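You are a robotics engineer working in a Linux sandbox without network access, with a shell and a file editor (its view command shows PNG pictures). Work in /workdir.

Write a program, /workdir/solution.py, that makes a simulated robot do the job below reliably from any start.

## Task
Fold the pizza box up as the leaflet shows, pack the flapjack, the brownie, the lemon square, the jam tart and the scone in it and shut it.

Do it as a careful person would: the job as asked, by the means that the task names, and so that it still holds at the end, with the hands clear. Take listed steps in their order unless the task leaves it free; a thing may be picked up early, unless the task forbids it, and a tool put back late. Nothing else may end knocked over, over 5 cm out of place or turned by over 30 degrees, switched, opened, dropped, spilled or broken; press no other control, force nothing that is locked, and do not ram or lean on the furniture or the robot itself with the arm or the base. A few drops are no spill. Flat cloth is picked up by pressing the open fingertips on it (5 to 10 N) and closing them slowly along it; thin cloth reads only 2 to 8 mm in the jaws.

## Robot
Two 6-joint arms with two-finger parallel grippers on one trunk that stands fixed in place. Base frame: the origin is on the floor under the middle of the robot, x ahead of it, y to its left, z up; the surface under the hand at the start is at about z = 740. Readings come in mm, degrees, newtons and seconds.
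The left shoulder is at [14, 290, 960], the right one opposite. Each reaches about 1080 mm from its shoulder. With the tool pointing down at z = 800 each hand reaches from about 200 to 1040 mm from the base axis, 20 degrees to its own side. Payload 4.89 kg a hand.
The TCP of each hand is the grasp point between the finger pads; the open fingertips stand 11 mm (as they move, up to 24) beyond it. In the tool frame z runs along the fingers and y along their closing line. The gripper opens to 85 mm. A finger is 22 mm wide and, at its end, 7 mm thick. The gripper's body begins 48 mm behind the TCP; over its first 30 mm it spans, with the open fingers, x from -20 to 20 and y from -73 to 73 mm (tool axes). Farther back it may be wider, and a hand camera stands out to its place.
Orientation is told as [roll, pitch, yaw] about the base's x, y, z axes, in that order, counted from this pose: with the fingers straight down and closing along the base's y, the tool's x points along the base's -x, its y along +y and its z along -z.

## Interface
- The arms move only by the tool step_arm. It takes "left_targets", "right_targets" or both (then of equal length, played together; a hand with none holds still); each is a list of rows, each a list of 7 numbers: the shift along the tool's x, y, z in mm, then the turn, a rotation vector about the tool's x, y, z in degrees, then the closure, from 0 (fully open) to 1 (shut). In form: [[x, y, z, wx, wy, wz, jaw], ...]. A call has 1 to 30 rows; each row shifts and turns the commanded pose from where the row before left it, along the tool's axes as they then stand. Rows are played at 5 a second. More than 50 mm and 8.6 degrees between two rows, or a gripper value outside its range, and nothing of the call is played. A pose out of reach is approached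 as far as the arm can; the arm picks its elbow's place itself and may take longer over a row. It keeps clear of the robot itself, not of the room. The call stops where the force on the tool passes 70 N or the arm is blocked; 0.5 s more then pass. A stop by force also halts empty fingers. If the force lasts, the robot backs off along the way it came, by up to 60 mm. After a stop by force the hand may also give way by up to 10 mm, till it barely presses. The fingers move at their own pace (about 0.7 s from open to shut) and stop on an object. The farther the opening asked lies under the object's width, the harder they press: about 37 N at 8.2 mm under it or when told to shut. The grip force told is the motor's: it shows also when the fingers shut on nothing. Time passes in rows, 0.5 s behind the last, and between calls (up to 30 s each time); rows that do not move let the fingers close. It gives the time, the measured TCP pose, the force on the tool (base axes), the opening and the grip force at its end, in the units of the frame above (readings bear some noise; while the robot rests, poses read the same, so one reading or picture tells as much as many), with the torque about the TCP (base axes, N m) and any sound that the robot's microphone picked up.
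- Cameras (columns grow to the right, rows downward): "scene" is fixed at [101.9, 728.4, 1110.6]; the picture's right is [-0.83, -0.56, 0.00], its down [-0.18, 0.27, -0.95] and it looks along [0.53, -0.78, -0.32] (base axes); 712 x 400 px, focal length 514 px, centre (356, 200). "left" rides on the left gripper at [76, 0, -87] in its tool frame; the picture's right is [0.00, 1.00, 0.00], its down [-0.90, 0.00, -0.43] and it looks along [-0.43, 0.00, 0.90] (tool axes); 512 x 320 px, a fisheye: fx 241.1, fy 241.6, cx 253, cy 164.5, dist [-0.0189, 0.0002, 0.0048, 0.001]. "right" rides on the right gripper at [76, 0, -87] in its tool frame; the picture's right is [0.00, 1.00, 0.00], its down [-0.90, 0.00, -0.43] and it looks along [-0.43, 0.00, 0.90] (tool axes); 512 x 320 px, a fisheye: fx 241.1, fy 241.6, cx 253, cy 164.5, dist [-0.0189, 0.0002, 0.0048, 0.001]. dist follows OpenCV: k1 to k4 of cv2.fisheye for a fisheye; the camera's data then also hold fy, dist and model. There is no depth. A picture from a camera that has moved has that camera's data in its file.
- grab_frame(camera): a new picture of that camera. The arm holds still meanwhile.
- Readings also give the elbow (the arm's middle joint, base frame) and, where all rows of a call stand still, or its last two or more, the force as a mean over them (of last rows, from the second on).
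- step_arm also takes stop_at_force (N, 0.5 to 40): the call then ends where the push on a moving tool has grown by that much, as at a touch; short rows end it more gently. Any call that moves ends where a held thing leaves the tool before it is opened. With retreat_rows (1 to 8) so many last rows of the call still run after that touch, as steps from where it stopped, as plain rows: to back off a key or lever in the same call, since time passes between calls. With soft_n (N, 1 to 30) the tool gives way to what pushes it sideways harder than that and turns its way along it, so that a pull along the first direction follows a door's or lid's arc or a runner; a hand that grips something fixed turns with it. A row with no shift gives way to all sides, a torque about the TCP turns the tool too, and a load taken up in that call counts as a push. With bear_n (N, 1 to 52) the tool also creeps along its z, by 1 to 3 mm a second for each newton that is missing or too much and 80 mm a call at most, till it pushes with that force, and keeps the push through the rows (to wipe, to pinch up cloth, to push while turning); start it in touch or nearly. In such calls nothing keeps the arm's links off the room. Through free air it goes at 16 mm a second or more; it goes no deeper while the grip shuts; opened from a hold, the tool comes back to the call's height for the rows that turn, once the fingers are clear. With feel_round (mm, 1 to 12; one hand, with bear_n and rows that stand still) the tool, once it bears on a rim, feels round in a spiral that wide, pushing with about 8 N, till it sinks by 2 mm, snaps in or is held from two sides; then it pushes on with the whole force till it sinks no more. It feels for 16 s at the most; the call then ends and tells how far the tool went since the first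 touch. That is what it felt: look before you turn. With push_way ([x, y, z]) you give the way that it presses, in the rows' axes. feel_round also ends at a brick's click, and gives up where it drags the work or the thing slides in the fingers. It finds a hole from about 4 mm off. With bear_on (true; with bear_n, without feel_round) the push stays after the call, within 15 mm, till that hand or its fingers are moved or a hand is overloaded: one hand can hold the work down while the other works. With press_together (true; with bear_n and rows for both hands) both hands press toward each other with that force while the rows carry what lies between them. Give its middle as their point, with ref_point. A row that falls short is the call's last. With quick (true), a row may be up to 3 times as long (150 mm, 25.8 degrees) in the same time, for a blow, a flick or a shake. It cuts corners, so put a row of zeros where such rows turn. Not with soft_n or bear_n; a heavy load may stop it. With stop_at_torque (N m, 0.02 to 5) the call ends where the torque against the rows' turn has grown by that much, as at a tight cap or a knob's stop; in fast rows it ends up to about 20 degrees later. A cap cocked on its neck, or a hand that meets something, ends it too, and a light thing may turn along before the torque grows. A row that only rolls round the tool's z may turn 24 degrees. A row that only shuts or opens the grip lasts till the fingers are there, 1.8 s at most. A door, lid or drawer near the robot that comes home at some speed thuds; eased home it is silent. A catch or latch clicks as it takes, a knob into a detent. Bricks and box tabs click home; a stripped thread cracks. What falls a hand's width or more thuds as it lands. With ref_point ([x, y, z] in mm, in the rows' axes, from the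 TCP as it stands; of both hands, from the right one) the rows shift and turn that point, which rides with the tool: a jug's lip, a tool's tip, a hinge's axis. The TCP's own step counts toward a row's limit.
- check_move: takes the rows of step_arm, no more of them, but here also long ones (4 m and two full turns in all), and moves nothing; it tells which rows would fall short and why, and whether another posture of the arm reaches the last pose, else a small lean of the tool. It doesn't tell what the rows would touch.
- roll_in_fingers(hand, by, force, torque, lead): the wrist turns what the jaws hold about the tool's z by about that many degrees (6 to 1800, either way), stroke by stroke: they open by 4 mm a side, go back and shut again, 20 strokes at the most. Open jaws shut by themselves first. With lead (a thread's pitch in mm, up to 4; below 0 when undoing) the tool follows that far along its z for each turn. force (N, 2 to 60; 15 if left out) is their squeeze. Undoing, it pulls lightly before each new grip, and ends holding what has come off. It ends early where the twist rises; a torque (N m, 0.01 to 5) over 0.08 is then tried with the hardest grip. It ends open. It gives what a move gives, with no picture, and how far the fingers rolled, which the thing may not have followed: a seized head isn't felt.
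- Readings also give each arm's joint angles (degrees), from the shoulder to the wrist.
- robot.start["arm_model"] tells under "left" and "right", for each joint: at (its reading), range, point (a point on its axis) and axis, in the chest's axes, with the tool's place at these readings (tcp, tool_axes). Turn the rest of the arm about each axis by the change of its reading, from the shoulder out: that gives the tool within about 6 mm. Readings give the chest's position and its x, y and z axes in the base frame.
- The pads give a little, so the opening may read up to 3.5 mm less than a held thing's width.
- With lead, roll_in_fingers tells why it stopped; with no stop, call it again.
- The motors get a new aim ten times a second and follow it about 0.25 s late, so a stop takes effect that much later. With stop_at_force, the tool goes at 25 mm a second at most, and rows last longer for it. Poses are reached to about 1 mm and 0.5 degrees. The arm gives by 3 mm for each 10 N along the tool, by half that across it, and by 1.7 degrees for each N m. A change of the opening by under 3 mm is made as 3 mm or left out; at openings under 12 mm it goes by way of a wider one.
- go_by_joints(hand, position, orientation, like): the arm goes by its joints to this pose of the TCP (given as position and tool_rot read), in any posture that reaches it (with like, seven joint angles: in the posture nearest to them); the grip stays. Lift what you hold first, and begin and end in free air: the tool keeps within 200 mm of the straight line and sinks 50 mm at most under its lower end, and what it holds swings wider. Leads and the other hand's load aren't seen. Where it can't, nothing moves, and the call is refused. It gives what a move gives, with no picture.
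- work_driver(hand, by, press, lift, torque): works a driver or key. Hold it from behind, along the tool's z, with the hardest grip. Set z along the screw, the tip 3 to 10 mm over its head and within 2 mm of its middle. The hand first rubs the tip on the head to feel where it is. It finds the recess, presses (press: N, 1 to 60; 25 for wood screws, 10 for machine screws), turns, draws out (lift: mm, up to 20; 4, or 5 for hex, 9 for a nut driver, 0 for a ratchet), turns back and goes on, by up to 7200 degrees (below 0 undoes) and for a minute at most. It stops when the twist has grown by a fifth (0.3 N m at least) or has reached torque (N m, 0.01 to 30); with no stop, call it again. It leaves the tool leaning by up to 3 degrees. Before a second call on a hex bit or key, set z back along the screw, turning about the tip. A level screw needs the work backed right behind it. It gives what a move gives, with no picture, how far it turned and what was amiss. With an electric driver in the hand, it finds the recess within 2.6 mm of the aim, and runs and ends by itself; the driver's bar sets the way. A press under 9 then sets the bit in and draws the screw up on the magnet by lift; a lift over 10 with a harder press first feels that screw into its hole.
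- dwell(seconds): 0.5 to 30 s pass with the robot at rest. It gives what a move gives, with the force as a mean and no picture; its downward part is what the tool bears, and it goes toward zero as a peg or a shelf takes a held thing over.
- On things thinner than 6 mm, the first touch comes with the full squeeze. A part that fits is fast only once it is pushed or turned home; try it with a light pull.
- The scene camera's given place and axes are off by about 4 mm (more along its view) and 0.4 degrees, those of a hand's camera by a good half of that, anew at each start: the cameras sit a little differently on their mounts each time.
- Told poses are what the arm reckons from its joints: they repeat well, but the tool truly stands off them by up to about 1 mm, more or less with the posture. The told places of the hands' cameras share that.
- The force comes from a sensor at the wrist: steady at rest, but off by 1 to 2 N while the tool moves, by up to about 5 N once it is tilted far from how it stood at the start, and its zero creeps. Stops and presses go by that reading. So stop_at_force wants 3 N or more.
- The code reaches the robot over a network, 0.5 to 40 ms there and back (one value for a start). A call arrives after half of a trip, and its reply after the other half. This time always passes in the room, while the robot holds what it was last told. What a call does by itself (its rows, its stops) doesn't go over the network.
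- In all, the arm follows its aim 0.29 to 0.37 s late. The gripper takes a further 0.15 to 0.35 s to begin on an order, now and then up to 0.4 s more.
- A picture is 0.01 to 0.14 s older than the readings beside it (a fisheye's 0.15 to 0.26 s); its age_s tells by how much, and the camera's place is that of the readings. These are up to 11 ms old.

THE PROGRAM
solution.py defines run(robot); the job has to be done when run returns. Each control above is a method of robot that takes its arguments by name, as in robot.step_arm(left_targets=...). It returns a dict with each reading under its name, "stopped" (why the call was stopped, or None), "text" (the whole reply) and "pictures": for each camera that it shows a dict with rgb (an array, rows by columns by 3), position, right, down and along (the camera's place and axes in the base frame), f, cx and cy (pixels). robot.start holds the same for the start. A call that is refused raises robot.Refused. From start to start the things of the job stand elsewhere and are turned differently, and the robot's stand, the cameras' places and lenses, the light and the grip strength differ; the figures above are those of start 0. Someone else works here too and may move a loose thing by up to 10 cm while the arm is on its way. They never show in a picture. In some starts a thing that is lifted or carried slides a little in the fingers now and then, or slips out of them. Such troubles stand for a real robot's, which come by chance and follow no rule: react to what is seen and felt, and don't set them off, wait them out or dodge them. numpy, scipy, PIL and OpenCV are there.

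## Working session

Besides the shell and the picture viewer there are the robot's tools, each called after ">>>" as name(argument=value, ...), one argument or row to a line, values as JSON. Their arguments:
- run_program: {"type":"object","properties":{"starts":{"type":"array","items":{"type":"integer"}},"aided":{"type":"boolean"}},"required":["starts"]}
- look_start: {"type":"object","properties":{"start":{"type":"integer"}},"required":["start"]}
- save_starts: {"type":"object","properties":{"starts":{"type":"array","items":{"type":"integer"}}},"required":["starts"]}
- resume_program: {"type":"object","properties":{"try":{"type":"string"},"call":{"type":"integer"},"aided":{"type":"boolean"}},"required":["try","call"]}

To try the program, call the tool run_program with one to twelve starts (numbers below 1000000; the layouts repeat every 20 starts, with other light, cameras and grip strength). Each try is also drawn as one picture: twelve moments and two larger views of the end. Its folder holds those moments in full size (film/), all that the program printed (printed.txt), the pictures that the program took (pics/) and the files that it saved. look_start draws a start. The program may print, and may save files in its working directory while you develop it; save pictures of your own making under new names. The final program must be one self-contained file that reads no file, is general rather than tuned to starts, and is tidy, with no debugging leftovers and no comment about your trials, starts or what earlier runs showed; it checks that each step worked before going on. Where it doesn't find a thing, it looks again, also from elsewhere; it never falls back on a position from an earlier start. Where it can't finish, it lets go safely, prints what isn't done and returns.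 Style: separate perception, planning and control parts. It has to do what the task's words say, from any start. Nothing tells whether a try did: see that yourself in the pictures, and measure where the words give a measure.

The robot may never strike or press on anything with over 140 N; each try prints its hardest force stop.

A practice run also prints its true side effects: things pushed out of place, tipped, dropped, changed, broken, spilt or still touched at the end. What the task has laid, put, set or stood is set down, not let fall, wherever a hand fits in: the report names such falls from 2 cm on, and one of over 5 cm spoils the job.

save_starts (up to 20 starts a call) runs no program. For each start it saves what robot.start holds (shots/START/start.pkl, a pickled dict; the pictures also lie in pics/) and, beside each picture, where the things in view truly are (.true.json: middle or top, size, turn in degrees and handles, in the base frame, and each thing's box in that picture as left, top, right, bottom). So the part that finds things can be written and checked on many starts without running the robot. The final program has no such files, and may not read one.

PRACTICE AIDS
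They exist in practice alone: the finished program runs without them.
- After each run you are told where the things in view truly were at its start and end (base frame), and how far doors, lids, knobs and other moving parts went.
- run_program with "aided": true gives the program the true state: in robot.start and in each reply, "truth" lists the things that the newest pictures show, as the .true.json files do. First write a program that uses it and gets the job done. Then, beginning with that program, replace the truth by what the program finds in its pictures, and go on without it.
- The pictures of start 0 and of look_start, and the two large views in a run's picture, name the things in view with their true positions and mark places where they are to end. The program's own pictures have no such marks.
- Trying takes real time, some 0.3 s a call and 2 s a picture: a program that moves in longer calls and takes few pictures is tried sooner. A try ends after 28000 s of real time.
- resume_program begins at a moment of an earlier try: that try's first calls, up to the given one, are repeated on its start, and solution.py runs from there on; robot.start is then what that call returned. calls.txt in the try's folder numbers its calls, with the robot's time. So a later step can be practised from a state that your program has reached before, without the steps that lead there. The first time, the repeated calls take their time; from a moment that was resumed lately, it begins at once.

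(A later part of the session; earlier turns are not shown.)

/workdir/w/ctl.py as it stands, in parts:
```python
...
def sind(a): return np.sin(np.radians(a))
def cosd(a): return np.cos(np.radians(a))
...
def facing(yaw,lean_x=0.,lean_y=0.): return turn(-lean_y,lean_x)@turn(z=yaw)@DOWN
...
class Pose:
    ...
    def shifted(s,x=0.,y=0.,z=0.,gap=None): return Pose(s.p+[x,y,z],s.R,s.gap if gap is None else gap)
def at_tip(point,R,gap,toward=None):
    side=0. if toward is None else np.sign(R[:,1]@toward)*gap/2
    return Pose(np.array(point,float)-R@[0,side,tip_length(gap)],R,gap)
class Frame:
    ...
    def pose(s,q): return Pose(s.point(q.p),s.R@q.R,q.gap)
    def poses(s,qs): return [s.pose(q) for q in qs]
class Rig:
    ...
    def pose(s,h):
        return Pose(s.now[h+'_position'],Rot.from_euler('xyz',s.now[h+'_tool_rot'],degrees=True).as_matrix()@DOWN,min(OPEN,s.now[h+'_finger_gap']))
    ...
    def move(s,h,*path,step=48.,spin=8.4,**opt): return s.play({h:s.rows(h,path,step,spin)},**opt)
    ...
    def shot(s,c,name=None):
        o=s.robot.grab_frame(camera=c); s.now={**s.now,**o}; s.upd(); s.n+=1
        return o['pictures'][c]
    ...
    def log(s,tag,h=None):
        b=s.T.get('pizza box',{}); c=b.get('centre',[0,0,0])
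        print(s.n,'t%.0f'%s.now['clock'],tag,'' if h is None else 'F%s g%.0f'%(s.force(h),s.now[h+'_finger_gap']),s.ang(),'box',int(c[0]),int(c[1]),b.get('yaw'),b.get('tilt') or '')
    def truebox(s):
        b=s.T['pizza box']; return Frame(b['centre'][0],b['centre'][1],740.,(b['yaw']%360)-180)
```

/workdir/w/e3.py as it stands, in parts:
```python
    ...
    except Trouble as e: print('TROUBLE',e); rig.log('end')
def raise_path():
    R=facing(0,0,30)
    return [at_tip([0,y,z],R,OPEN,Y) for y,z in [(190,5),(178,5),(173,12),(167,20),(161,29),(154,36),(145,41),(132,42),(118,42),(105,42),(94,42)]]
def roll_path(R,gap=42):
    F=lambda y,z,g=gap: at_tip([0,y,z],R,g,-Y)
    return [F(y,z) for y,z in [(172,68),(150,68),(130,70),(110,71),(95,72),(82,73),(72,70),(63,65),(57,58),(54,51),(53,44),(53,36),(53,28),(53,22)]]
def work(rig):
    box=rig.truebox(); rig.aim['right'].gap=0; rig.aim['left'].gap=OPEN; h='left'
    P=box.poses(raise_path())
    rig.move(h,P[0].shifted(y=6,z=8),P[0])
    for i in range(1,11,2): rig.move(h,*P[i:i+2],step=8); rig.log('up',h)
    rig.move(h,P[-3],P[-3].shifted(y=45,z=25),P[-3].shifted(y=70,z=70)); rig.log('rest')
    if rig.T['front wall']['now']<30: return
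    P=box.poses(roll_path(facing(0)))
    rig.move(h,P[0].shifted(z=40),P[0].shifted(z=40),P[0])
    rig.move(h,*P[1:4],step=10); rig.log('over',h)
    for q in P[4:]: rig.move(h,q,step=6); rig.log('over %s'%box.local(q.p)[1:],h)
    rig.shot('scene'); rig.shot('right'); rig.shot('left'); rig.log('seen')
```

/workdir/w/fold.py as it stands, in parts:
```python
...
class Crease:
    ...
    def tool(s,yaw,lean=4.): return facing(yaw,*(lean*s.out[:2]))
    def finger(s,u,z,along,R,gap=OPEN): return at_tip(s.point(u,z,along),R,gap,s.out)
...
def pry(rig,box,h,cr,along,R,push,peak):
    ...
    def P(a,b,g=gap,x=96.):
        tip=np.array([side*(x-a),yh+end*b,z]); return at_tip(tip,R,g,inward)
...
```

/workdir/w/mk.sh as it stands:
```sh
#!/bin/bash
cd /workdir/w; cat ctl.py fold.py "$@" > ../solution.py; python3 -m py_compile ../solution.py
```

>>> resume_program(
  try="027_start14",
  call=62,
  aided=true,
)

```text
start 14: the program ran to its end; ended at 116 s after 7 calls; force stops 0; side effects: bake box is still touched; picture: runs/029_start14/film.png
truly, at the start (base frame, mm): pizza box middle [445.0, 200.0, 741.0], turned -180.0 degrees; flapjack middle [381.0, -394.0, 753.0], turned 111.0 degrees; pizza box inside top [445.0, 198.0, 743.0], turned -180.0 degrees; brownie middle [395.0, -324.0, 754.0], turned 117.0 degrees; lemon square middle [463.0, -345.0, 754.0], turned 123.0 degrees; jam tart middle [478.0, -276.0, 753.0], turned 129.0 degrees; scone middle [546.0, -296.0, 754.0], turned 135.0 degrees; box leaflet middle [730.0, 49.0, 873.0], turned -89.0 degrees; pizza box left back ear middle [555.0, 85.0, 741.0], turned to 0.0 degrees (shut 90.0, open 0.0); pizza box left side middle [556.0, 200.0, 741.0], turned to 0.0 degrees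 (shut 90.0, open 0.0); pizza box back wall middle [445.0, 84.0, 741.0], turned to -0.0 degrees (shut 90.0, open 0.0); pizza box left lid wing middle [546.0, -30.0, 741.0], turned to 0.0 degrees (shut 90.0, open 0.0); cake tray middle [450.0, -322.0, 746.0], turned -59.0 degrees; pizza box lid middle [445.0, -26.0, 741.0], turned to 0.0 degrees (shut 90.0, open 0.0); pizza box left front ear middle [555.0, 317.0, 741.0], turned to -0.0 degrees (shut 90.0, open 0.0); pizza box right back ear middle [335.0, 85.0, 741.0], turned to 0.0 degrees (shut 90.0, open 0.0)
truly, at the end (base frame, mm): pizza box middle [451.0, 200.0, 741.0], turned -179.0 degrees; flapjack middle [381.0, -394.0, 753.0], turned 111.0 degrees; pizza box inside top [451.0, 199.0, 743.0], turned -179.0 degrees; brownie middle [395.0, -324.0, 754.0], turned 117.0 degrees; lemon square middle [463.0, -345.0, 754.0], turned 123.0 degrees; jam tart middle [478.0, -276.0, 753.0], turned 129.0 degrees; scone middle [546.0, -296.0, 754.0], turned 135.0 degrees; pizza box back wall middle [453.0, 85.0, 741.0], turned to 0.0 degrees (shut 90.0, open 0.0); pizza box right side middle [356.0, 199.0, 764.0], turned to 71.5 degrees (shut 90.0, open 0.0); pizza box left side middle [545.0, 202.0, 764.0], turned to 70.6 degrees (shut 90.0, open 0.0); pizza box inner wall middle [448.0, 355.0, 772.0], turned to 59.9 degrees (shut 90.0, open 0.0); pizza box left back ear middle [548.0, 87.0, 764.0], turned to -0.8 degrees (shut 90.0, open 0.0); pizza box right back ear middle [357.0, 83.0, 764.0], turned to -4.7 degrees (shut 90.0, open 0.0); pizza box left front ear middle [516.0, 288.0, 774.0], turned to 94.6 degrees (shut 90.0, open 0.0); pizza box wall top middle [448.0, 343.0, 749.0], turned to 0.1 degrees (shut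 90.0, open 0.0); pizza box right front ear middle [382.0, 288.0, 774.0], turned to 89.1 degrees (shut 90.0, open 0.0)
truly, parts that move: pizza box left back ear turns from 90 (shut) to 0 (open) degrees: 0 at the start, -0.8 to 0 on the way, -0.8 at the end; pizza box left side turns from 90 (shut) to 0 (open) degrees: 0 at the start, 0 to 70.6 on the way, 70.6 at the end; pizza box back wall turns from 90 (shut) to 0 (open) degrees: -0 at the start, -0 to -0 on the way, 0 at the end; pizza box left lid wing turns from 90 (shut) to 0 (open) degrees: 0 at the start, 0 to 0 on the way, 0 at the end; pizza box lid turns from 90 (shut) to 0 (open) degrees: 0 at the start, 0 to 0 on the way, 0 at the end; pizza box left front ear turns from 90 (shut) to 0 (open) degrees: -0 at the start, -0 to 94.7 on the way, 94.6 at the end; pizza box right back ear turns from 90 (shut) to 0 (open) degrees: 0 at the start, -4.7 to 0 on the way, -4.7 at the end; pizza box inner wall turns from 90 (shut) to 0 (open) degrees: 20.9 at the start, 20.9 to 100.5 on the way, 59.9 at the end
2 t109 up F[-0.3  0.7 -0.1] g85 FW=5 IW=27 LFE=95 FAR=71 RFE=89 NEAR=72 WT=3 box 451 200 -179.0 
3 t111 up F[-0.4  1.2 -0.3] g85 FW=11 IW=36 LFE=95 FAR=71 RFE=89 NEAR=72 WT=7 box 451 200 -179.0 
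4 t112 up F[-1.4  5.7  2.3] g86 FW=19 IW=49 LFE=95 FAR=71 RFE=89 NEAR=72 WT=13 box 451 200 -179.0 
5 t113 up F[-0.4  3.5  2.3] g86 FW=26 IW=100 LFE=95 FAR=71 RFE=89 NEAR=72 WT=14 box 451 200 -179.0 
6 t115 up F[-0.4 -0.7  0.7] g85 FW=9 IW=62 LFE=95 FAR=71 RFE=89 NEAR=72 box 451 200 -179.0 
7 t116 rest  FW=9? IW=60 LFE=95 FAR=71 RBE=-5 RFE=89 NEAR=72 box 451 200 -179.0
```

```bash
cd /workdir/w && python3 - <<'EOF'
s=open('e3.py').read()
i=s.index('def raise_path'); j=s.index('def roll_path')
s=s[:i]+'''def chain(wall,curl,reach):
    e=lambda a: np.array([cosd(a),sind(a)])
    return np.array([91.5,1.4])+47.5*e(wall)+7*e(wall+10)+reach*e(wall+curl)+1.4*e(wall+curl-90)
def raise_path():
    R=facing(0,0,30)
    pts=[(190,5),(178,5),(172,14),(165,26)]+[chain(a,43,np.interp(a,[17,90],[23,34])) for a in np.linspace(17,92,11)]
    return [at_tip([0,y,z],R,OPEN,Y) for y,z in pts]
'''+s[j:]
s=s.replace("for i in range(1,11,2)","for i in range(1,15,2)").replace("rig.move(h,P[-3],P[-3].shifted(y=45,z=25),P[-3].shifted(y=70,z=70))","rig.move(h,P[-3],P[-5],P[-5].shifted(y=35,z=10),P[-5].shifted(y=45,z=60))")
s=s.replace("[(172,68),(150,68),(130,70),(110,71),(95,72),(82,73),(72,70),(63,65)","[(172,64),(150,66),(130,72),(110,78),(95,79),(82,76),(72,71),(63,65)")
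open('e3.py','w').write(s)
EOF
./mk.sh e3.py
```

```text
(no output)
```

>>> resume_program(
  try="027_start14",
  call=62,
  aided=true,
)

```text
start 14: the program ran to its end; ended at 134 s after 24 calls; force stops 0; side effects: bake box is still touched; bake box front is still touched; bake box inner is still touched; picture: runs/030_start14/film.png
truly, at the start (base frame, mm): pizza box middle [445.0, 200.0, 741.0], turned -180.0 degrees; flapjack middle [381.0, -394.0, 753.0], turned 111.0 degrees; pizza box inside top [445.0, 198.0, 743.0], turned -180.0 degrees; brownie middle [395.0, -324.0, 754.0], turned 117.0 degrees; lemon square middle [463.0, -345.0, 754.0], turned 123.0 degrees; jam tart middle [478.0, -276.0, 753.0], turned 129.0 degrees; scone middle [546.0, -296.0, 754.0], turned 135.0 degrees; box leaflet middle [730.0, 49.0, 873.0], turned -89.0 degrees; pizza box left back ear middle [555.0, 85.0, 741.0], turned to 0.0 degrees (shut 90.0, open 0.0); pizza box left side middle [556.0, 200.0, 741.0], turned to 0.0 degrees (shut 90.0, open 0.0); pizza box back wall middle [445.0, 84.0, 741.0], turned to -0.0 degrees (shut 90.0, open 0.0); pizza box left lid wing middle [546.0, -30.0, 741.0], turned to 0.0 degrees (shut 90.0, open 0.0); cake tray middle [450.0, -322.0, 746.0], turned -59.0 degrees; pizza box lid middle [445.0, -26.0, 741.0], turned to 0.0 degrees (shut 90.0, open 0.0); pizza box left front ear middle [555.0, 317.0, 741.0], turned to -0.0 degrees (shut 90.0, open 0.0); pizza box right back ear middle [335.0, 85.0, 741.0], turned to 0.0 degrees (shut 90.0, open 0.0)
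truly, at the end (base frame, mm): pizza box middle [451.0, 201.0, 741.0], turned -179.0 degrees; flapjack middle [381.0, -394.0, 753.0], turned 111.0 degrees; pizza box inside top [451.0, 199.0, 743.0], turned -179.0 degrees; brownie middle [395.0, -324.0, 754.0], turned 117.0 degrees; lemon square middle [463.0, -345.0, 754.0], turned 123.0 degrees; jam tart middle [478.0, -276.0, 753.0], turned 129.0 degrees; scone middle [546.0, -296.0, 754.0], turned 135.0 degrees; pizza box wall top middle [449.0, 286.0, 793.0], turned to 10.8 degrees (shut 90.0, open 0.0); pizza box inner wall middle [449.0, 263.0, 802.0], turned to 59.5 degrees (shut 90.0, open 0.0); pizza box front wall middle [449.0, 290.0, 766.0], turned to 95.7 degrees (shut 90.0, open 0.0); pizza box left front ear middle [517.0, 280.0, 773.0], turned to 111.2 degrees (shut 90.0, open 0.0); pizza box right front ear middle [381.0, 277.0, 773.0], turned to 111.1 degrees (shut 90.0, open 0.0); pizza box back wall middle [453.0, 85.0, 741.0], turned to 0.0 degrees (shut 90.0, open 0.0); pizza box right side middle [357.0, 199.0, 765.0], turned to 72.4 degrees (shut 90.0, open 0.0); pizza box left side middle [545.0, 203.0, 765.0], turned to 72.3 degrees (shut 90.0, open 0.0); pizza box left back ear middle [547.0, 87.0, 764.0], turned to -0.8 degrees (shut 90.0, open 0.0)
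truly, parts that move: pizza box left back ear turns from 90 (shut) to 0 (open) degrees: 0 at the start, -0.8 to 0 on the way, -0.8 at the end; pizza box left side turns from 90 (shut) to 0 (open) degrees: 0 at the start, 0 to 72.3 on the way, 72.3 at the end; pizza box back wall turns from 90 (shut) to 0 (open) degrees: -0 at the start, -0 to -0 on the way, 0 at the end; pizza box left lid wing turns from 90 (shut) to 0 (open) degrees: 0 at the start, 0 to 0 on the way, 0 at the end; pizza box lid turns from 90 (shut) to 0 (open) degrees: 0 at the start, 0 to 0 on the way, 0 at the end; pizza box left front ear turns from 90 (shut) to 0 (open) degrees: -0 at the start, -0 to 113.2 on the way, 111.2 at the end; pizza box right back ear turns from 90 (shut) to 0 (open) degrees: 0 at the start, -4.7 to 0 on the way, -4.7 at the end; pizza box inner wall turns from 90 (shut) to 0 (open) degrees: 20.9 at the start, 20.9 to 59.5 on the way, 59.5 at the end
2 t109 up F[-0.7  1.2  0. ] g85 FW=5 IW=28 LFE=95 FAR=71 RFE=89 NEAR=72 WT=4 box 451 200 -179.0 
3 t111 up F[-0.1  2.1 -1.1] g85 FW=17 IW=36 LFE=95 FAR=71 RFE=89 NEAR=72 WT=8 box 451 200 -179.0 
4 t112 up F[-0.6  0.9 -1.2] g85 FW=32 IW=35 LFE=95 FAR=71 RFE=89 NEAR=72 WT=8 box 451 200 -179.0 
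5 t113 up F[-0.9  0.7  0.3] g85 FW=46 IW=35 LFE=95 FAR=71 RFE=89 NEAR=72 WT=8 box 451 200 -179.0 
6 t115 up F[-1.4  1.   0.3] g85 FW=62 IW=35 LFE=95 FAR=71 RFE=89 NEAR=72 WT=8 box 451 200 -179.0 
7 t116 up F[0.6 1.  1.2] g85 FW=77 IW=34 LFE=95 FAR=71 RFE=89 NEAR=72 WT=7 box 451 200 -179.0 
8 t118 up F[-0.7  0.7  1. ] g85 FW=93 IW=33 LFE=98 FAR=71 RFE=98 NEAR=72 WT=7 box 451 200 -179.0 
9 t119 rest  FW=93? IW=22 LFE=95 FAR=71 RBE=-5 RFE=89 NEAR=72 box 451 201 -179.0 
11 t124 over F[-0.1  1.  -0.6] g42 FW=78 IW=24 LFE=95 FAR=71 RBE=-5? RFE=89 NEAR=72 WT=2 box 451 201 -179.0 
12 t125 over [116.  101.5] F[-0.4  1.7 -0.3] g42 FW=86 IW=25 LFE=95 FAR=71 RBE=-5? RFE=89 NEAR=72 WT=3 box 451 201 -179.0 
13 t126 over [103.   98.5] F[-0.5  2.3  0.2] g42 FW=93 IW=30 LFE=97 FAR=71 RBE=-5? RFE=97 NEAR=72 WT=5 box 451 201 -179.0 
14 t127 over [93.  93.5] F[-1.7  2.1  1.4] g42 FW=96 IW=35 LFE=108 FAR=70 RBE=-5? RFE=110 NEAR=71 WT=8 box 451 201 -179.0 
15 t128 over [84.  87.5] F[0.2 1.5 3.9] g43 FW=97 IW=41 LFE=112 FAR=70 RBE=-5? RFE=113 NEAR=71 WT=11 box 451 201 -179.0 
16 t129 over [78.  80.5] F[-1.  -0.3  6. ] g44 FW=97 IW=48 LFE=112 FAR=70 RBE=-5? RFE=112 NEAR=70 WT=13 box 451 201 -179.0 
17 t130 over [75.  73.5] F[-0.4 -1.2  7.9] g45 FW=96 IW=53 LFE=113 FAR=71 RBE=-5? RFE=113 NEAR=71 WT=13 box 451 201 -179.0 
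18 t132 over [74.  66.5] F[0.5 0.2 5.5] g46 FW=96 IW=53 LFE=111 FAR=71 RBE=-5? RFE=110 NEAR=71 WT=12 box 451 201 -179.0 
19 t133 over [74.  58.5] F[-0.1 -0.4  6.5] g47 FW=95 IW=54 LFE=109 FAR=71 RBE=-5? RFE=109 NEAR=71 WT=12 box 451 201 -179.0 
20 t134 over [74.  50.5] F[-0.5  1.9 12.4] g48 FW=96 IW=56 LFE=110 FAR=72 RBE=-5? RFE=110 NEAR=72 WT=11 box 451 201 -179.0 
21 t134 over [74.  44.5] F[-1.2 -0.4 17.4] g49 FW=96 IW=59 LFE=111 FAR=72 RBE=-5? RFE=111 NEAR=72 WT=11 box 451 201 -179.0 
24 t134 seen  FW=96 IW=60 LFE=111 FAR=72 RBE=-5? RFE=111 NEAR=72 WT=11 box 451 201 -179.0
```

```bash
cd /workdir; ls runs/030_start14/pics | tail -8; python3 - <<'EOF'
import cv2,glob,numpy as np
f=sorted(glob.glob('/workdir/runs/030_start14/pics/*.png'))[-3:]
ims=[cv2.imread(x) for x in f]
a=cv2.resize(ims[0][130:330,170:490],(1024,640),interpolation=cv2.INTER_CUBIC)
cv2.imwrite('/workdir/w/t.png',np.vstack([a,np.hstack(ims[1:])]))
EOF
```

```text
110_scene.json
110_scene.png
111_right.json
111_right.png
112_left.json
112_left.png
```

View /workdir/w/t.png

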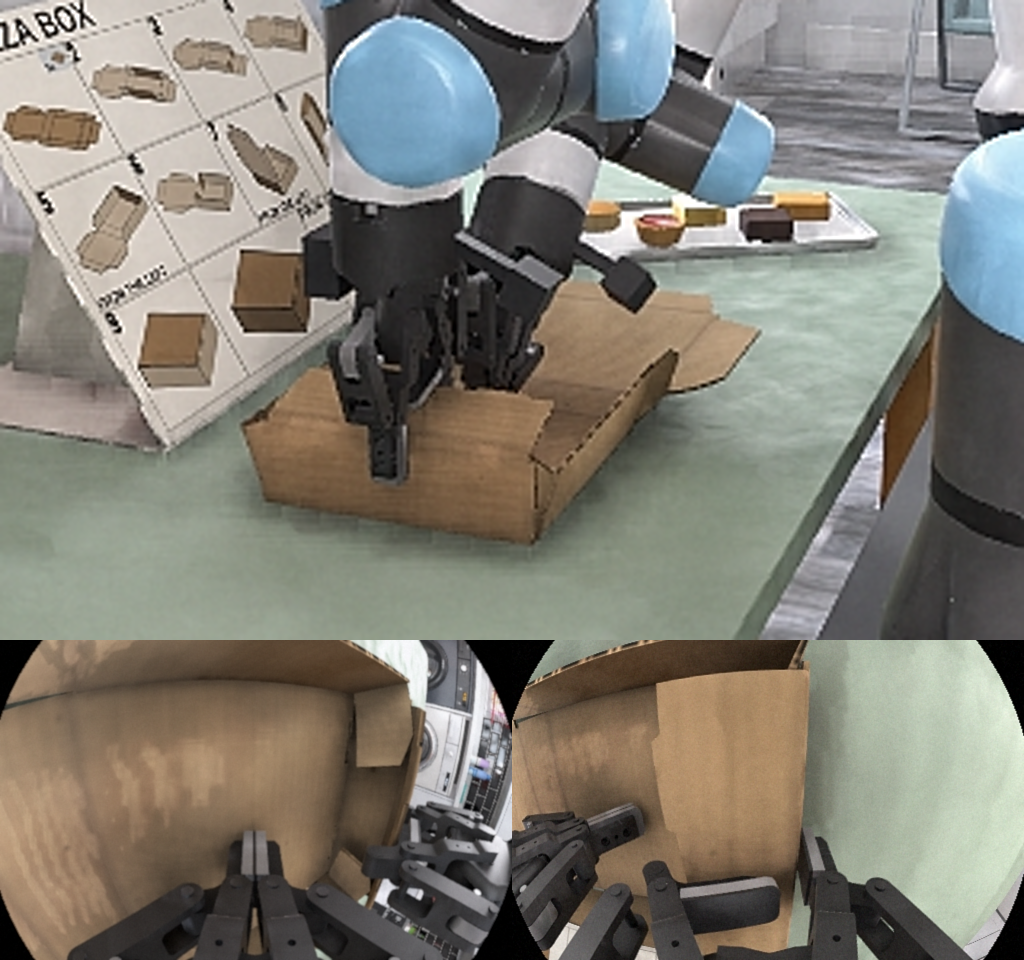

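```bash
cd /workdir
cut -c1-150 runs/020_start14/printed.txt; cut -c1-150 runs/019_start14/printed.txt | tail -12;  cut -c1-150 runs/021_start14/printed.txt
```

```text
fold 135 [-4.  -0.2  0.5] [-58.9  45.7  28.2] RS=132.9 N -2.3 T 3.2 [449.0, 200.0, 741.0] -180.0 204.5
   free [ 0.4 -0.1 -0.4] [-105.    45.6   29.8] RS=74.9 N -0.5 T -0.3 [449.0, 200.0, 741.0] -180.0 208.5
fold 135 [-3.8  0.1  0.5] [-58.8  45.5  28.4] RS=132.9 N -2.2 T 3.1 [449.0, 200.0, 741.0] -180.0 212.5
wait [-3.3  0.3  0.5] [-58.6  45.6  28.5] RS=133.0 N -1.9 T 2.8 [449.0, 200.0, 741.0] -180.0 244.0
   free [ 0.1  0.  -0.3] [-105.2   45.    30.5] RS=79.0 N -0.3 T -0.0 [449.0, 200.0, 741.0] -180.0 248.1
fold 150 [-6.6 -0.7  7.4] [-54.3  45.4  23.2] RFE=-15.9 RS=142.0 N -0.7 T 9.9 [449.0, 200.0, 741.0] -180.0 252.5
   free [ 0.2 -0.1 -0.5] [-105.3   45.7   30. ] RBE=-2.5 RFE=-2.5 RS=81.9 N -0.5 T -0.1 [449.0, 200.0, 741.0] -180.0 256.9
fold 160 [-7.8  0.  14.6] [-51.   45.2  19.5] RFE=-35.6 RS=148.9 N 0.9 T 16.6 [449.0, 200.0, 741.0] -180.0 261.7
   free [ 0.2 -0.3 -0.1] [-105.4   45.4   29.9] RBE=-14.9 RFE=-14.9 RS=85.3 N -0.1 T -0.2 [449.0, 200.0, 741.0] -180.0 266.6
fold 170 [-5.7  1.1 14.9] [-48.3  45.6  13.9] RBE=-73.5 RFE=-73.6 RS=159.5 N -0.1 T 16.0 [449.0, 200.0, 741.0] -180.0 271.6
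   free [ 0.2 -0.  -0.4] [-105.2   45.4   29.9] RBE=-35.0 RFE=-34.9 RS=90.0 N -0.4 T -0.2 [449.0, 200.0, 741.0] -180.0 276.6
fold 178 [-8.8 -0.4 25. ] [-47.8  45.5  12.7] RBE=-78.9 RFE=-78.9 RS=161.2 N -0.3 T 26.5 [449.0, 200.0, 741.0] -180.0 281.8
   free [ 0.2 -0.  -0.4] [-105.3   45.9   29.6] RBE=-40.2 RFE=-40.1 RS=93.4 N -0.4 T -0.3 [449.0, 200.0, 741.0] -180.0 287.1
fold 178 [-7.8  1.  25.2] [-48.   45.6  12.5] RBE=-78.9 RFE=-78.9 RS=161.2 N 0.8 T 26.4 [449.0, 200.0, 741.0] -180.0 292.3
wait [-7.   0.9 25.1] [-47.6  45.6  12.5] RBE=-78.9 RFE=-78.9 RS=161.2 N 1.5 T 26.0 [449.0, 200.0, 741.0] -180.0 323.8
   free [ 0.5 -0.1 -0.6] [-105.5   45.3   30. ] RBE=-45.3 RFE=-45.2 RS=96.6 N -0.6 T -0.5 [449.0, 200.0, 741.0] -180.0 329.0
37 shot right RBE=-45.3 RFE=-45.2 RS=96.6
   free [ 0.  -0.   0.2] [-126.7   45.1    9.4] RS=43.9 N 0.1 T -0.2 [448.0, 200.0, 741.0] -180.0 161.8
fold 110 [-5.3 -0.3 -1.5] [-75.3  45.6  34.6] RS=104.7 N -2.8 T 4.8 [449.0, 200.0, 741.0] -180.0 166.8
   -20 [-2.2  0.5 -1.2] [-86.   45.9  34.8] RS=87.7 N -1.1 T 2.2 [449.0, 200.0, 741.0] -180.0 169.4
   free [ 0.1 -0.2 -0.1] [-116.2   45.6   23.2] RS=54.5 N -0.1 T 0.0 [449.0, 200.0, 741.0] -180.0 172.8
fold 125 [-4.7  0.2  0. ] [-64.1  45.1  35.1] RS=119.4 N -2.3 T 4.1 [449.0, 200.0, 741.0] -180.0 177.7
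   -20 [-1.4  0.8  1.2] [-77.2  45.4  35.7] RS=101.4 N 0.9 T 1.6 [449.0, 200.0, 741.0] -180.0 180.3
   free [ 0.4 -0.3 -0.2] [-106.    45.4   29.8] RS=63.7 N -0.4 T -0.3 [449.0, 200.0, 741.0] -180.0 183.7
fold 135 [-3.4 -0.1  1.2] [-53.9  45.5  35.9] RS=130.5 N -1.3 T 3.3 [449.0, 200.0, 741.0] -180.0 188.3
   -20 [-1.9 -0.9  1.3] [-71.   44.8  35.9] RS=110.3 N 0.5 T 2.2 [449.0, 200.0, 741.0] -180.0 190.9
   free [-0.2 -0.1 -0.4] [-98.5  44.9  32.3] RS=72.3 N -0.3 T 0.3 [449.0, 200.0, 741.0] -180.0 194.4
wait [-0.2  0.  -0.3] [-98.4  45.   32.3] RS=72.3 N -0.3 T 0.3 [449.0, 200.0, 741.0] -180.0 225.9
42 shot right RS=72.3
fold 0 [-5.4 -1.6 -0.1] [-85.7  45.3  34.6] RS=88.3 N 0.1 T 5.4 [448.0, 200.0, 741.0] -180.0 138.9
   free [-0.1 -0.2  0.2] [-130.2   45.5    3.2] RS=45.0 N 0.2 T -0.1 [448.0, 200.0, 741.0] -180.0 142.8
fold 0 [-4.9 -0.7  0.2] [-84.9  45.4  34.7] RS=89.7 N 0.3 T 4.9 [448.0, 200.0, 741.0] -180.0 146.6
   free [-0.1  0.1 -0.1] [-129.7   45.6    3.1] RS=48.1 N 0.0 T 0.2 [448.0, 200.0, 741.0] -180.0 150.4
fold 1 [-4.5  0.2 -0.2] [-84.7  45.5  33.9] RS=89.6 N -0.2 T 4.5 [449.0, 200.0, 741.0] -180.0 184.7
   free [-0.1 -0.1 -0. ] [-129.4   45.2    3.3] RS=51.9 N 0.1 T 0.1 [449.0, 200.0, 741.0] -180.0 188.6
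fold 1 [-4.3  0.6 -0.2] [-84.5  45.6  34.2] RS=89.4 N -0.2 T 4.3 [449.0, 200.0, 741.0] -180.0 222.9
   free [ 0.  -0.3  0.2] [-129.7   45.1    3.7] RS=51.9 N 0.1 T -0.2 [449.0, 200.0, 741.0] -180.0 226.7
fold 2 [-4.2  0.2 -0.1] [-84.6  45.7  33.8] RS=88.9 N 0.0 T 4.2 [449.0, 200.0, 741.0] -180.0 291.5
   free [-0.3 -0.1 -0.4] [-129.9   45.2    3.2] RS=51.9 N -0.2 T 0.5 [449.0, 200.0, 741.0] -180.0 295.4
fold 4 [-3.9  0.  -0.4] [-83.9  45.7  33.8] RS=89.2 N -0.3 T 3.9 [449.0, 201.0, 741.0] 180.0 421.2
   free [-0.  -0.1  0. ] [-130.2   45.4    3.1] RS=51.9 N 0.0 T -0.0 [449.0, 201.0, 741.0] 180.0 425.0
fold 12 [-3.4 -0.  -1.1] [-84.8  45.4  34.4] RS=87.1 N -1.0 T 3.4 [450.0, 201.0, 741.0] 180.0 794.9
   free [-0.1 -0.4 -0.5] [-129.9   45.1    3.6] RS=51.9 N -0.3 T 0.4 [450.0, 201.0, 741.0] 180.0 798.7
```

```bash
cd /workdir/w && cat > e3.py <<'EOF'
def stage(t): print('==',t)
def run(robot):
    rig=Rig(robot)
    try: work(rig)
    except Trouble as e: print('TROUBLE',e); rig.log('end')
def work(rig):
    box=rig.truebox(); rig.aim['right'].gap=0; rig.aim['left'].gap=OPEN; h='left'
    cr=Crease((0,146),Y,47.5); R=cr.tool(0)
    pts=[(50,4),(40,5),(34,14),(27,22),(18,28),(8,32)]+[(33*cosd(a),33*sind(a)+4) for a in range(90,171,10)]+[(-33,7)]
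    P=box.poses([cr.finger(u,z,0,R) for u,z in pts])
    rig.move(h,*P[:5]); rig.log('sweep',h)
    rig.move(h,*P[5:10]); rig.log('sweep',h)
    rig.move(h,*P[10:],*[P[-1]]*4); rig.log('flat',h)
    rig.move(h,*P[-3:5:-2],P[5].shifted(y=8)); rig.log('rest',h)
    R=facing(0,0,22); F=lambda y,z,g=OPEN,R=R: box.pose(at_tip([0,y,z],R,g,Y))
    rig.move(h,F(160,20),F(152,2.5),F(146,2.5)); rig.log('at',h)
    rig.move(h,F(141,2.5)); rig.log('in',h)
    arc=[F(91.5+r*cosd(a),2.5+(r+3)*sind(a)) for a,r in [(8,49),(16,48),(24,47),(32,46),(40,45),(48,44),(56,43),(64,41),(72,39),(80,37),(88,35)]]
    for i in range(0,11,3): rig.move(h,*arc[i:i+3]); rig.log('lift',h)
    rig.shot('scene'); rig.shot('right'); rig.shot('left'); rig.log('seen')
EOF
./mk.sh e3.py
```

```text
(no output)
```

>>> resume_program(
  try="027_start14",
  call=62,
  aided=true,
)

```text
start 14: the program ran to its end; ended at 121 s after 13 calls; force stops 0; side effects: bake box is still touched; picture: runs/031_start14/film.png
truly, at the start (base frame, mm): pizza box middle [445.0, 200.0, 741.0], turned -180.0 degrees; flapjack middle [381.0, -394.0, 753.0], turned 111.0 degrees; pizza box inside top [445.0, 198.0, 743.0], turned -180.0 degrees; brownie middle [395.0, -324.0, 754.0], turned 117.0 degrees; lemon square middle [463.0, -345.0, 754.0], turned 123.0 degrees; jam tart middle [478.0, -276.0, 753.0], turned 129.0 degrees; scone middle [546.0, -296.0, 754.0], turned 135.0 degrees; box leaflet middle [730.0, 49.0, 873.0], turned -89.0 degrees; pizza box left back ear middle [555.0, 85.0, 741.0], turned to 0.0 degrees (shut 90.0, open 0.0); pizza box left side middle [556.0, 200.0, 741.0], turned to 0.0 degrees (shut 90.0, open 0.0); pizza box back wall middle [445.0, 84.0,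 741.0], turned to -0.0 degrees (shut 90.0, open 0.0); pizza box left lid wing middle [546.0, -30.0, 741.0], turned to 0.0 degrees (shut 90.0, open 0.0); cake tray middle [450.0, -322.0, 746.0], turned -59.0 degrees; pizza box lid middle [445.0, -26.0, 741.0], turned to 0.0 degrees (shut 90.0, open 0.0); pizza box left front ear middle [555.0, 317.0, 741.0], turned to -0.0 degrees (shut 90.0, open 0.0); pizza box right back ear middle [335.0, 85.0, 741.0], turned to 0.0 degrees (shut 90.0, open 0.0)
truly, at the end (base frame, mm): pizza box middle [451.0, 200.0, 741.0], turned -179.0 degrees; flapjack middle [381.0, -394.0, 753.0], turned 111.0 degrees; pizza box inside top [451.0, 199.0, 743.0], turned -179.0 degrees; brownie middle [395.0, -324.0, 754.0], turned 117.0 degrees; lemon square middle [463.0, -345.0, 754.0], turned 123.0 degrees; jam tart middle [478.0, -276.0, 753.0], turned 129.0 degrees; scone middle [546.0, -296.0, 754.0], turned 135.0 degrees; pizza box left front ear middle [516.0, 287.0, 774.0], turned to 94.6 degrees (shut 90.0, open 0.0); pizza box right front ear middle [383.0, 288.0, 774.0], turned to 89.1 degrees (shut 90.0, open 0.0); pizza box front wall middle [448.0, 316.0, 742.0], turned to 0.8 degrees (shut 90.0, open 0.0); pizza box back wall middle [453.0, 85.0, 741.0], turned to 0.0 degrees (shut 90.0, open 0.0); pizza box right side middle [357.0, 199.0, 764.0], turned to 71.5 degrees (shut 90.0, open 0.0); pizza box left side middle [545.0, 202.0, 764.0], turned to 70.6 degrees (shut 90.0, open 0.0); pizza box inner wall middle [448.0, 349.0, 766.0], turned to 83.0 degrees (shut 90.0, open 0.0); pizza box wall top middle [448.0, 343.0, 742.0], turned to 0.9 degrees (shut 90.0, open 0.0); pizza box left back ear middle [548.0, 87.0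, 764.0], turned to -0.8 degrees (shut 90.0, open 0.0)
truly, parts that move: pizza box left back ear turns from 90 (shut) to 0 (open) degrees: 0 at the start, -0.8 to 0 on the way, -0.8 at the end; pizza box left side turns from 90 (shut) to 0 (open) degrees: 0 at the start, 0 to 70.6 on the way, 70.6 at the end; pizza box back wall turns from 90 (shut) to 0 (open) degrees: -0 at the start, -0 to -0 on the way, 0 at the end; pizza box left lid wing turns from 90 (shut) to 0 (open) degrees: 0 at the start, 0 to 0 on the way, 0 at the end; pizza box lid turns from 90 (shut) to 0 (open) degrees: 0 at the start, 0 to 0 on the way, 0 at the end; pizza box left front ear turns from 90 (shut) to 0 (open) degrees: -0 at the start, -0 to 94.7 on the way, 94.6 at the end; pizza box right back ear turns from 90 (shut) to 0 (open) degrees: 0 at the start, 0 to 0 on the way, 0 at the end; pizza box inner wall turns from 90 (shut) to 0 (open) degrees: 20.9 at the start, 20.9 to 154.8 on the way, 83 at the end
1 t108 sweep F[-0.2  4.6  1.8] g85 FW=4 IW=50 LFE=95 FAR=71 RFE=89 NEAR=72 WT=12 box 451 200 -179.0 
2 t109 sweep F[1.2 4.4 1.2] g85 FW=10 IW=101 LFE=95 FAR=71 RFE=89 NEAR=72 WT=13 box 451 200 -179.0 
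3 t112 flat F[-0.4  2.5  6.8] g85 IW=155 LFE=95 FAR=71 RFE=89 NEAR=72 WT=15 box 451 200 -179.0 
4 t114 rest F[ 0.4 -0.4  0.4] g85 IW=83 LFE=95 FAR=71 RFE=89 NEAR=72 box 451 200 -179.0 
5 t115 at F[-3.   4.8  0.5] g85 IW=83 LFE=95 FAR=71 RFE=89 NEAR=72 box 451 200 -179.0 
6 t116 in F[-3.3 14.3  0.4] g86 IW=106 LFE=95 FAR=71 RFE=89 NEAR=72 WT=3 box 451 200 -179.0 
7 t117 lift F[-0.5  1.7  0. ] g85 FW=5 IW=115 LFE=95 FAR=71 RFE=89 NEAR=72 WT=4 box 451 200 -179.0 
8 t118 lift F[-0.7  0.8  0.4] g85 FW=5 IW=120 LFE=95 FAR=71 RFE=89 NEAR=72 WT=4 box 451 200 -179.0 
9 t120 lift F[-0.4 -0.6  0.5] g85 IW=83 LFE=95 FAR=71 RFE=89 NEAR=72 box 451 200 -179.0 
10 t121 lift F[-0.3 -0.1  0.4] g85 IW=83 LFE=95 FAR=71 RFE=89 NEAR=72 box 451 200 -179.0 
13 t121 seen  IW=83 LFE=95 FAR=71 RFE=89 NEAR=72 box 451 200 -179.0
```

```bash
cd /workdir/w && python3 - <<'EOF'
s=open('e3.py').read()
i=s.index("    cr=Crease")
s=s[:i]+'''    e=lambda a: np.array([cosd(a),sind(a)])
    def G(wall,curl,gap,back=0):
        y,z=np.array([91.5,1.4])+54.5*e(wall)+(27+back)*e(wall+curl)
        return box.pose(at_tip([0,y,z],facing(0,0,90-wall-curl),gap))
    rig.move(h,rig.aim[h].shifted(z=35),G(0,84,30,35),G(0,84,30,35),G(0,84,30)); rig.move(h,G(0,84,0),G(0,84,0)); rig.log('grip',h)
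    rig.move(h,*[G(a,84-a/5,0) for a in range(8,33,8)]); rig.log('lift',h)
    rig.move(h,*[G(a,84-a/5,0) for a in range(40,57,8)]); rig.log('lift',h)
    rig.move(h,G(40,80,0),G(26,82,0),G(26,82,40),G(26,82,40),G(26,82,40),G(26,82,40,32)); rig.log('rest',h)
    F=lambda y,z,lean,g=OPEN: box.pose(at_tip([0,y,z],facing(0,0,lean),g,Y))
    rig.move(h,F(165,95,10),F(165,40,30),F(150,8,30))
    rig.move(h,F(130,9,30),F(122,18,30),F(114,27,33)); rig.log('raise',h)
    rig.move(h,F(104,34,36),F(94,38,40)); rig.log('raise',h)
    rig.move(h,F(94,38,40,46),F(94,38,40,46)); rig.log('straddle',h)
    rig.shot('scene'); rig.shot('right'); rig.shot('left'); rig.log('seen')
    for z,lean,g in [(38,30,46),(38,20,42),(38,10,38),(38,0,34),(32,0,30),(27,0,24),(24,0,17),(24,0,10)]:
        rig.move(h,F(94,z,lean,g),F(94,z,lean,g),spin=5); rig.log('roll %d %d %d'%(z,lean,g),h)
    rig.shot('scene'); rig.shot('right'); rig.shot('left'); rig.log('seen')
'''
open('e3.py','w').write(s)
EOF
./mk.sh e3.py
cat > v3.py <<'EOF'
import cv2,glob,sys,numpy as np
# view last triples of pictures of a run: scene crop + right + left
d=sorted(glob.glob('/workdir/runs/%s*'%sys.argv[1]))[-1]; n=int(sys.argv[2]) if len(sys.argv)>2 else 1
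f=sorted(glob.glob(d+'/pics/*.png'),key=lambda x:int(x.split('/')[-1].split('_')[0]))[-3*n:]
rows=[]
for k in range(n):
    ims=[cv2.imread(x) for x in f[3*k:3*k+3]]
    rows.append(np.hstack([cv2.resize(ims[0][165:325,210:466],(512,320),interpolation=cv2.INTER_CUBIC),*ims[1:]]))
cv2.imwrite('/workdir/w/t.png',np.vstack(rows))
EOF
```

```text
(no output)
```

>>> resume_program(
  try="031_start14",
  call=66,
  aided=true,
)

```text
start 14: the program ran to its end; ended at 135 s after 16 calls; force stops 0; side effects: bake box is still touched; bake box roll is still touched; bake box inner is still touched; picture: runs/032_start14/film.png
truly, at the start (base frame, mm): pizza box middle [445.0, 200.0, 741.0], turned -180.0 degrees; flapjack middle [381.0, -394.0, 753.0], turned 111.0 degrees; pizza box inside top [445.0, 198.0, 743.0], turned -180.0 degrees; brownie middle [395.0, -324.0, 754.0], turned 117.0 degrees; lemon square middle [463.0, -345.0, 754.0], turned 123.0 degrees; jam tart middle [478.0, -276.0, 753.0], turned 129.0 degrees; scone middle [546.0, -296.0, 754.0], turned 135.0 degrees; box leaflet middle [730.0, 49.0, 873.0], turned -89.0 degrees; pizza box left back ear middle [555.0, 85.0, 741.0], turned to 0.0 degrees (shut 90.0, open 0.0); pizza box left side middle [556.0, 200.0, 741.0], turned to 0.0 degrees (shut 90.0, open 0.0); pizza box back wall middle [445.0, 84.0, 741.0], turned to -0.0 degrees (shut 90.0, open 0.0); pizza box left lid wing middle [546.0, -30.0, 741.0], turned to 0.0 degrees (shut 90.0, open 0.0); cake tray middle [450.0, -322.0, 746.0], turned -59.0 degrees; pizza box lid middle [445.0, -26.0, 741.0], turned to 0.0 degrees (shut 90.0, open 0.0); pizza box left front ear middle [555.0, 317.0, 741.0], turned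 to -0.0 degrees (shut 90.0, open 0.0); pizza box right back ear middle [335.0, 85.0, 741.0], turned to 0.0 degrees (shut 90.0, open 0.0)
truly, at the end (base frame, mm): pizza box middle [451.0, 201.0, 741.0], turned -179.0 degrees; flapjack middle [381.0, -394.0, 753.0], turned 111.0 degrees; pizza box inside top [451.0, 199.0, 743.0], turned -179.0 degrees; brownie middle [395.0, -324.0, 754.0], turned 117.0 degrees; lemon square middle [463.0, -345.0, 754.0], turned 123.0 degrees; jam tart middle [478.0, -276.0, 753.0], turned 129.0 degrees; scone middle [546.0, -296.0, 754.0], turned 135.0 degrees; pizza box inner wall middle [449.0, 264.0, 795.0], turned to 85.2 degrees (shut 90.0, open 0.0); pizza box wall top middle [449.0, 288.0, 793.0], turned to 4.3 degrees (shut 90.0, open 0.0); pizza box front wall middle [449.0, 291.0, 766.0], turned to 94.1 degrees (shut 90.0, open 0.0); pizza box left front ear middle [514.0, 278.0, 770.0], turned to 114.3 degrees (shut 90.0, open 0.0); pizza box right front ear middle [385.0, 277.0, 770.0], turned to 112.2 degrees (shut 90.0, open 0.0); pizza box back wall middle [453.0, 85.0, 741.0], turned to 0.0 degrees (shut 90.0, open 0.0); pizza box right side middle [360.0, 199.0, 765.0], turned to 79.0 degrees (shut 90.0, open 0.0); pizza box left side middle [542.0, 203.0, 765.0], turned to 78.9 degrees (shut 90.0, open 0.0); pizza box left back ear middle [545.0, 87.0, 765.0], turned to -0.8 degrees (shut 90.0, open 0.0)
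truly, parts that move: pizza box left back ear turns from 90 (shut) to 0 (open) degrees: 0 at the start, -0.8 to 0 on the way, -0.8 at the end; pizza box left side turns from 90 (shut) to 0 (open) degrees: 0 at the start, 0 to 78.9 on the way, 78.9 at the end; pizza box back wall turns from 90 (shut) to 0 (open) degrees: -0 at the start, -0 to -0 on the way, 0 at the end; pizza box left lid wing turns from 90 (shut) to 0 (open) degrees: 0 at the start, 0 to 0 on the way, 0 at the end; pizza box lid turns from 90 (shut) to 0 (open) degrees: 0 at the start, 0 to 0 on the way, 0 at the end; pizza box left front ear turns from 90 (shut) to 0 (open) degrees: -0 at the start, -0 to 114.3 on the way, 114.3 at the end; pizza box right back ear turns from 90 (shut) to 0 (open) degrees: 0 at the start, 0 to 0 on the way, 0 at the end; pizza box inner wall turns from 90 (shut) to 0 (open) degrees: 20.9 at the start, 20.9 to 154.8 on the way, 85.2 at the end
2 t118 grip F[0.4 2.4 0.8] g3 IW=83 LFE=95 FAR=71 RFE=89 NEAR=72 WT=2 box 451 200 -179.0 
3 t119 lift F[ 1.5  4.8 -1.7] g3 FW=31 IW=77 LFE=95 FAR=71 RFE=89 NEAR=72 WT=2 box 451 200 -179.0 
4 t120 lift F[ 1.6  5.3 -0.4] g3 FW=55 IW=72 LFE=95 FAR=71 RFE=89 NEAR=72 WT=2 box 451 201 -179.0 
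5 t122 rest F[-0.1  0.8 -0.4] g40 FW=24 IW=82 LFE=95 FAR=71 RFE=89 NEAR=72 box 451 201 -179.0 
7 t126 raise F[-0.8  0.4 -2.2] g85 FW=54 IW=82 LFE=95 FAR=71 RFE=89 NEAR=72 box 451 201 -179.0 
8 t127 raise F[-1.3  2.6 -2.4] g85 FW=86 IW=77 LFE=99 FAR=71 RFE=98 NEAR=72 box 451 201 -179.0 
9 t129 straddle F[0.5 0.1 1.2] g46 FW=86 IW=76 LFE=98 FAR=71 RFE=96 NEAR=72 box 451 201 -179.0 
12 t129 seen  FW=86 IW=76 LFE=98 FAR=71 RFE=96 NEAR=72 box 451 201 -179.0 
13 t130 roll 38 30 46 F[-1.1 -1.9  7.5] g46 FW=91 IW=77 LFE=106 FAR=72 RFE=104 NEAR=73 box 451 201 -179.0 
14 t131 roll 38 20 42 F[-1.6 -8.4 19. ] g44 FW=95 IW=79 LFE=111 FAR=74 RFE=110 NEAR=75 box 451 201 -179.0 
15 t133 roll 38 10 38 F[ -2.3 -10.9  26.9] g41 FW=95 IW=82 LFE=114 FAR=77 RFE=112 NEAR=77 WT=4 box 451 201 -179.0 
  NOTE 16 ['stopped in row 3 (left hand): the held thing left the tool; the commanded pose is now the measured one']
TROUBLE stop
16 t135 end  FW=94 IW=85 LFE=114 FAR=79 RFE=112 NEAR=79 WT=4 box 451 201 -179.0
```

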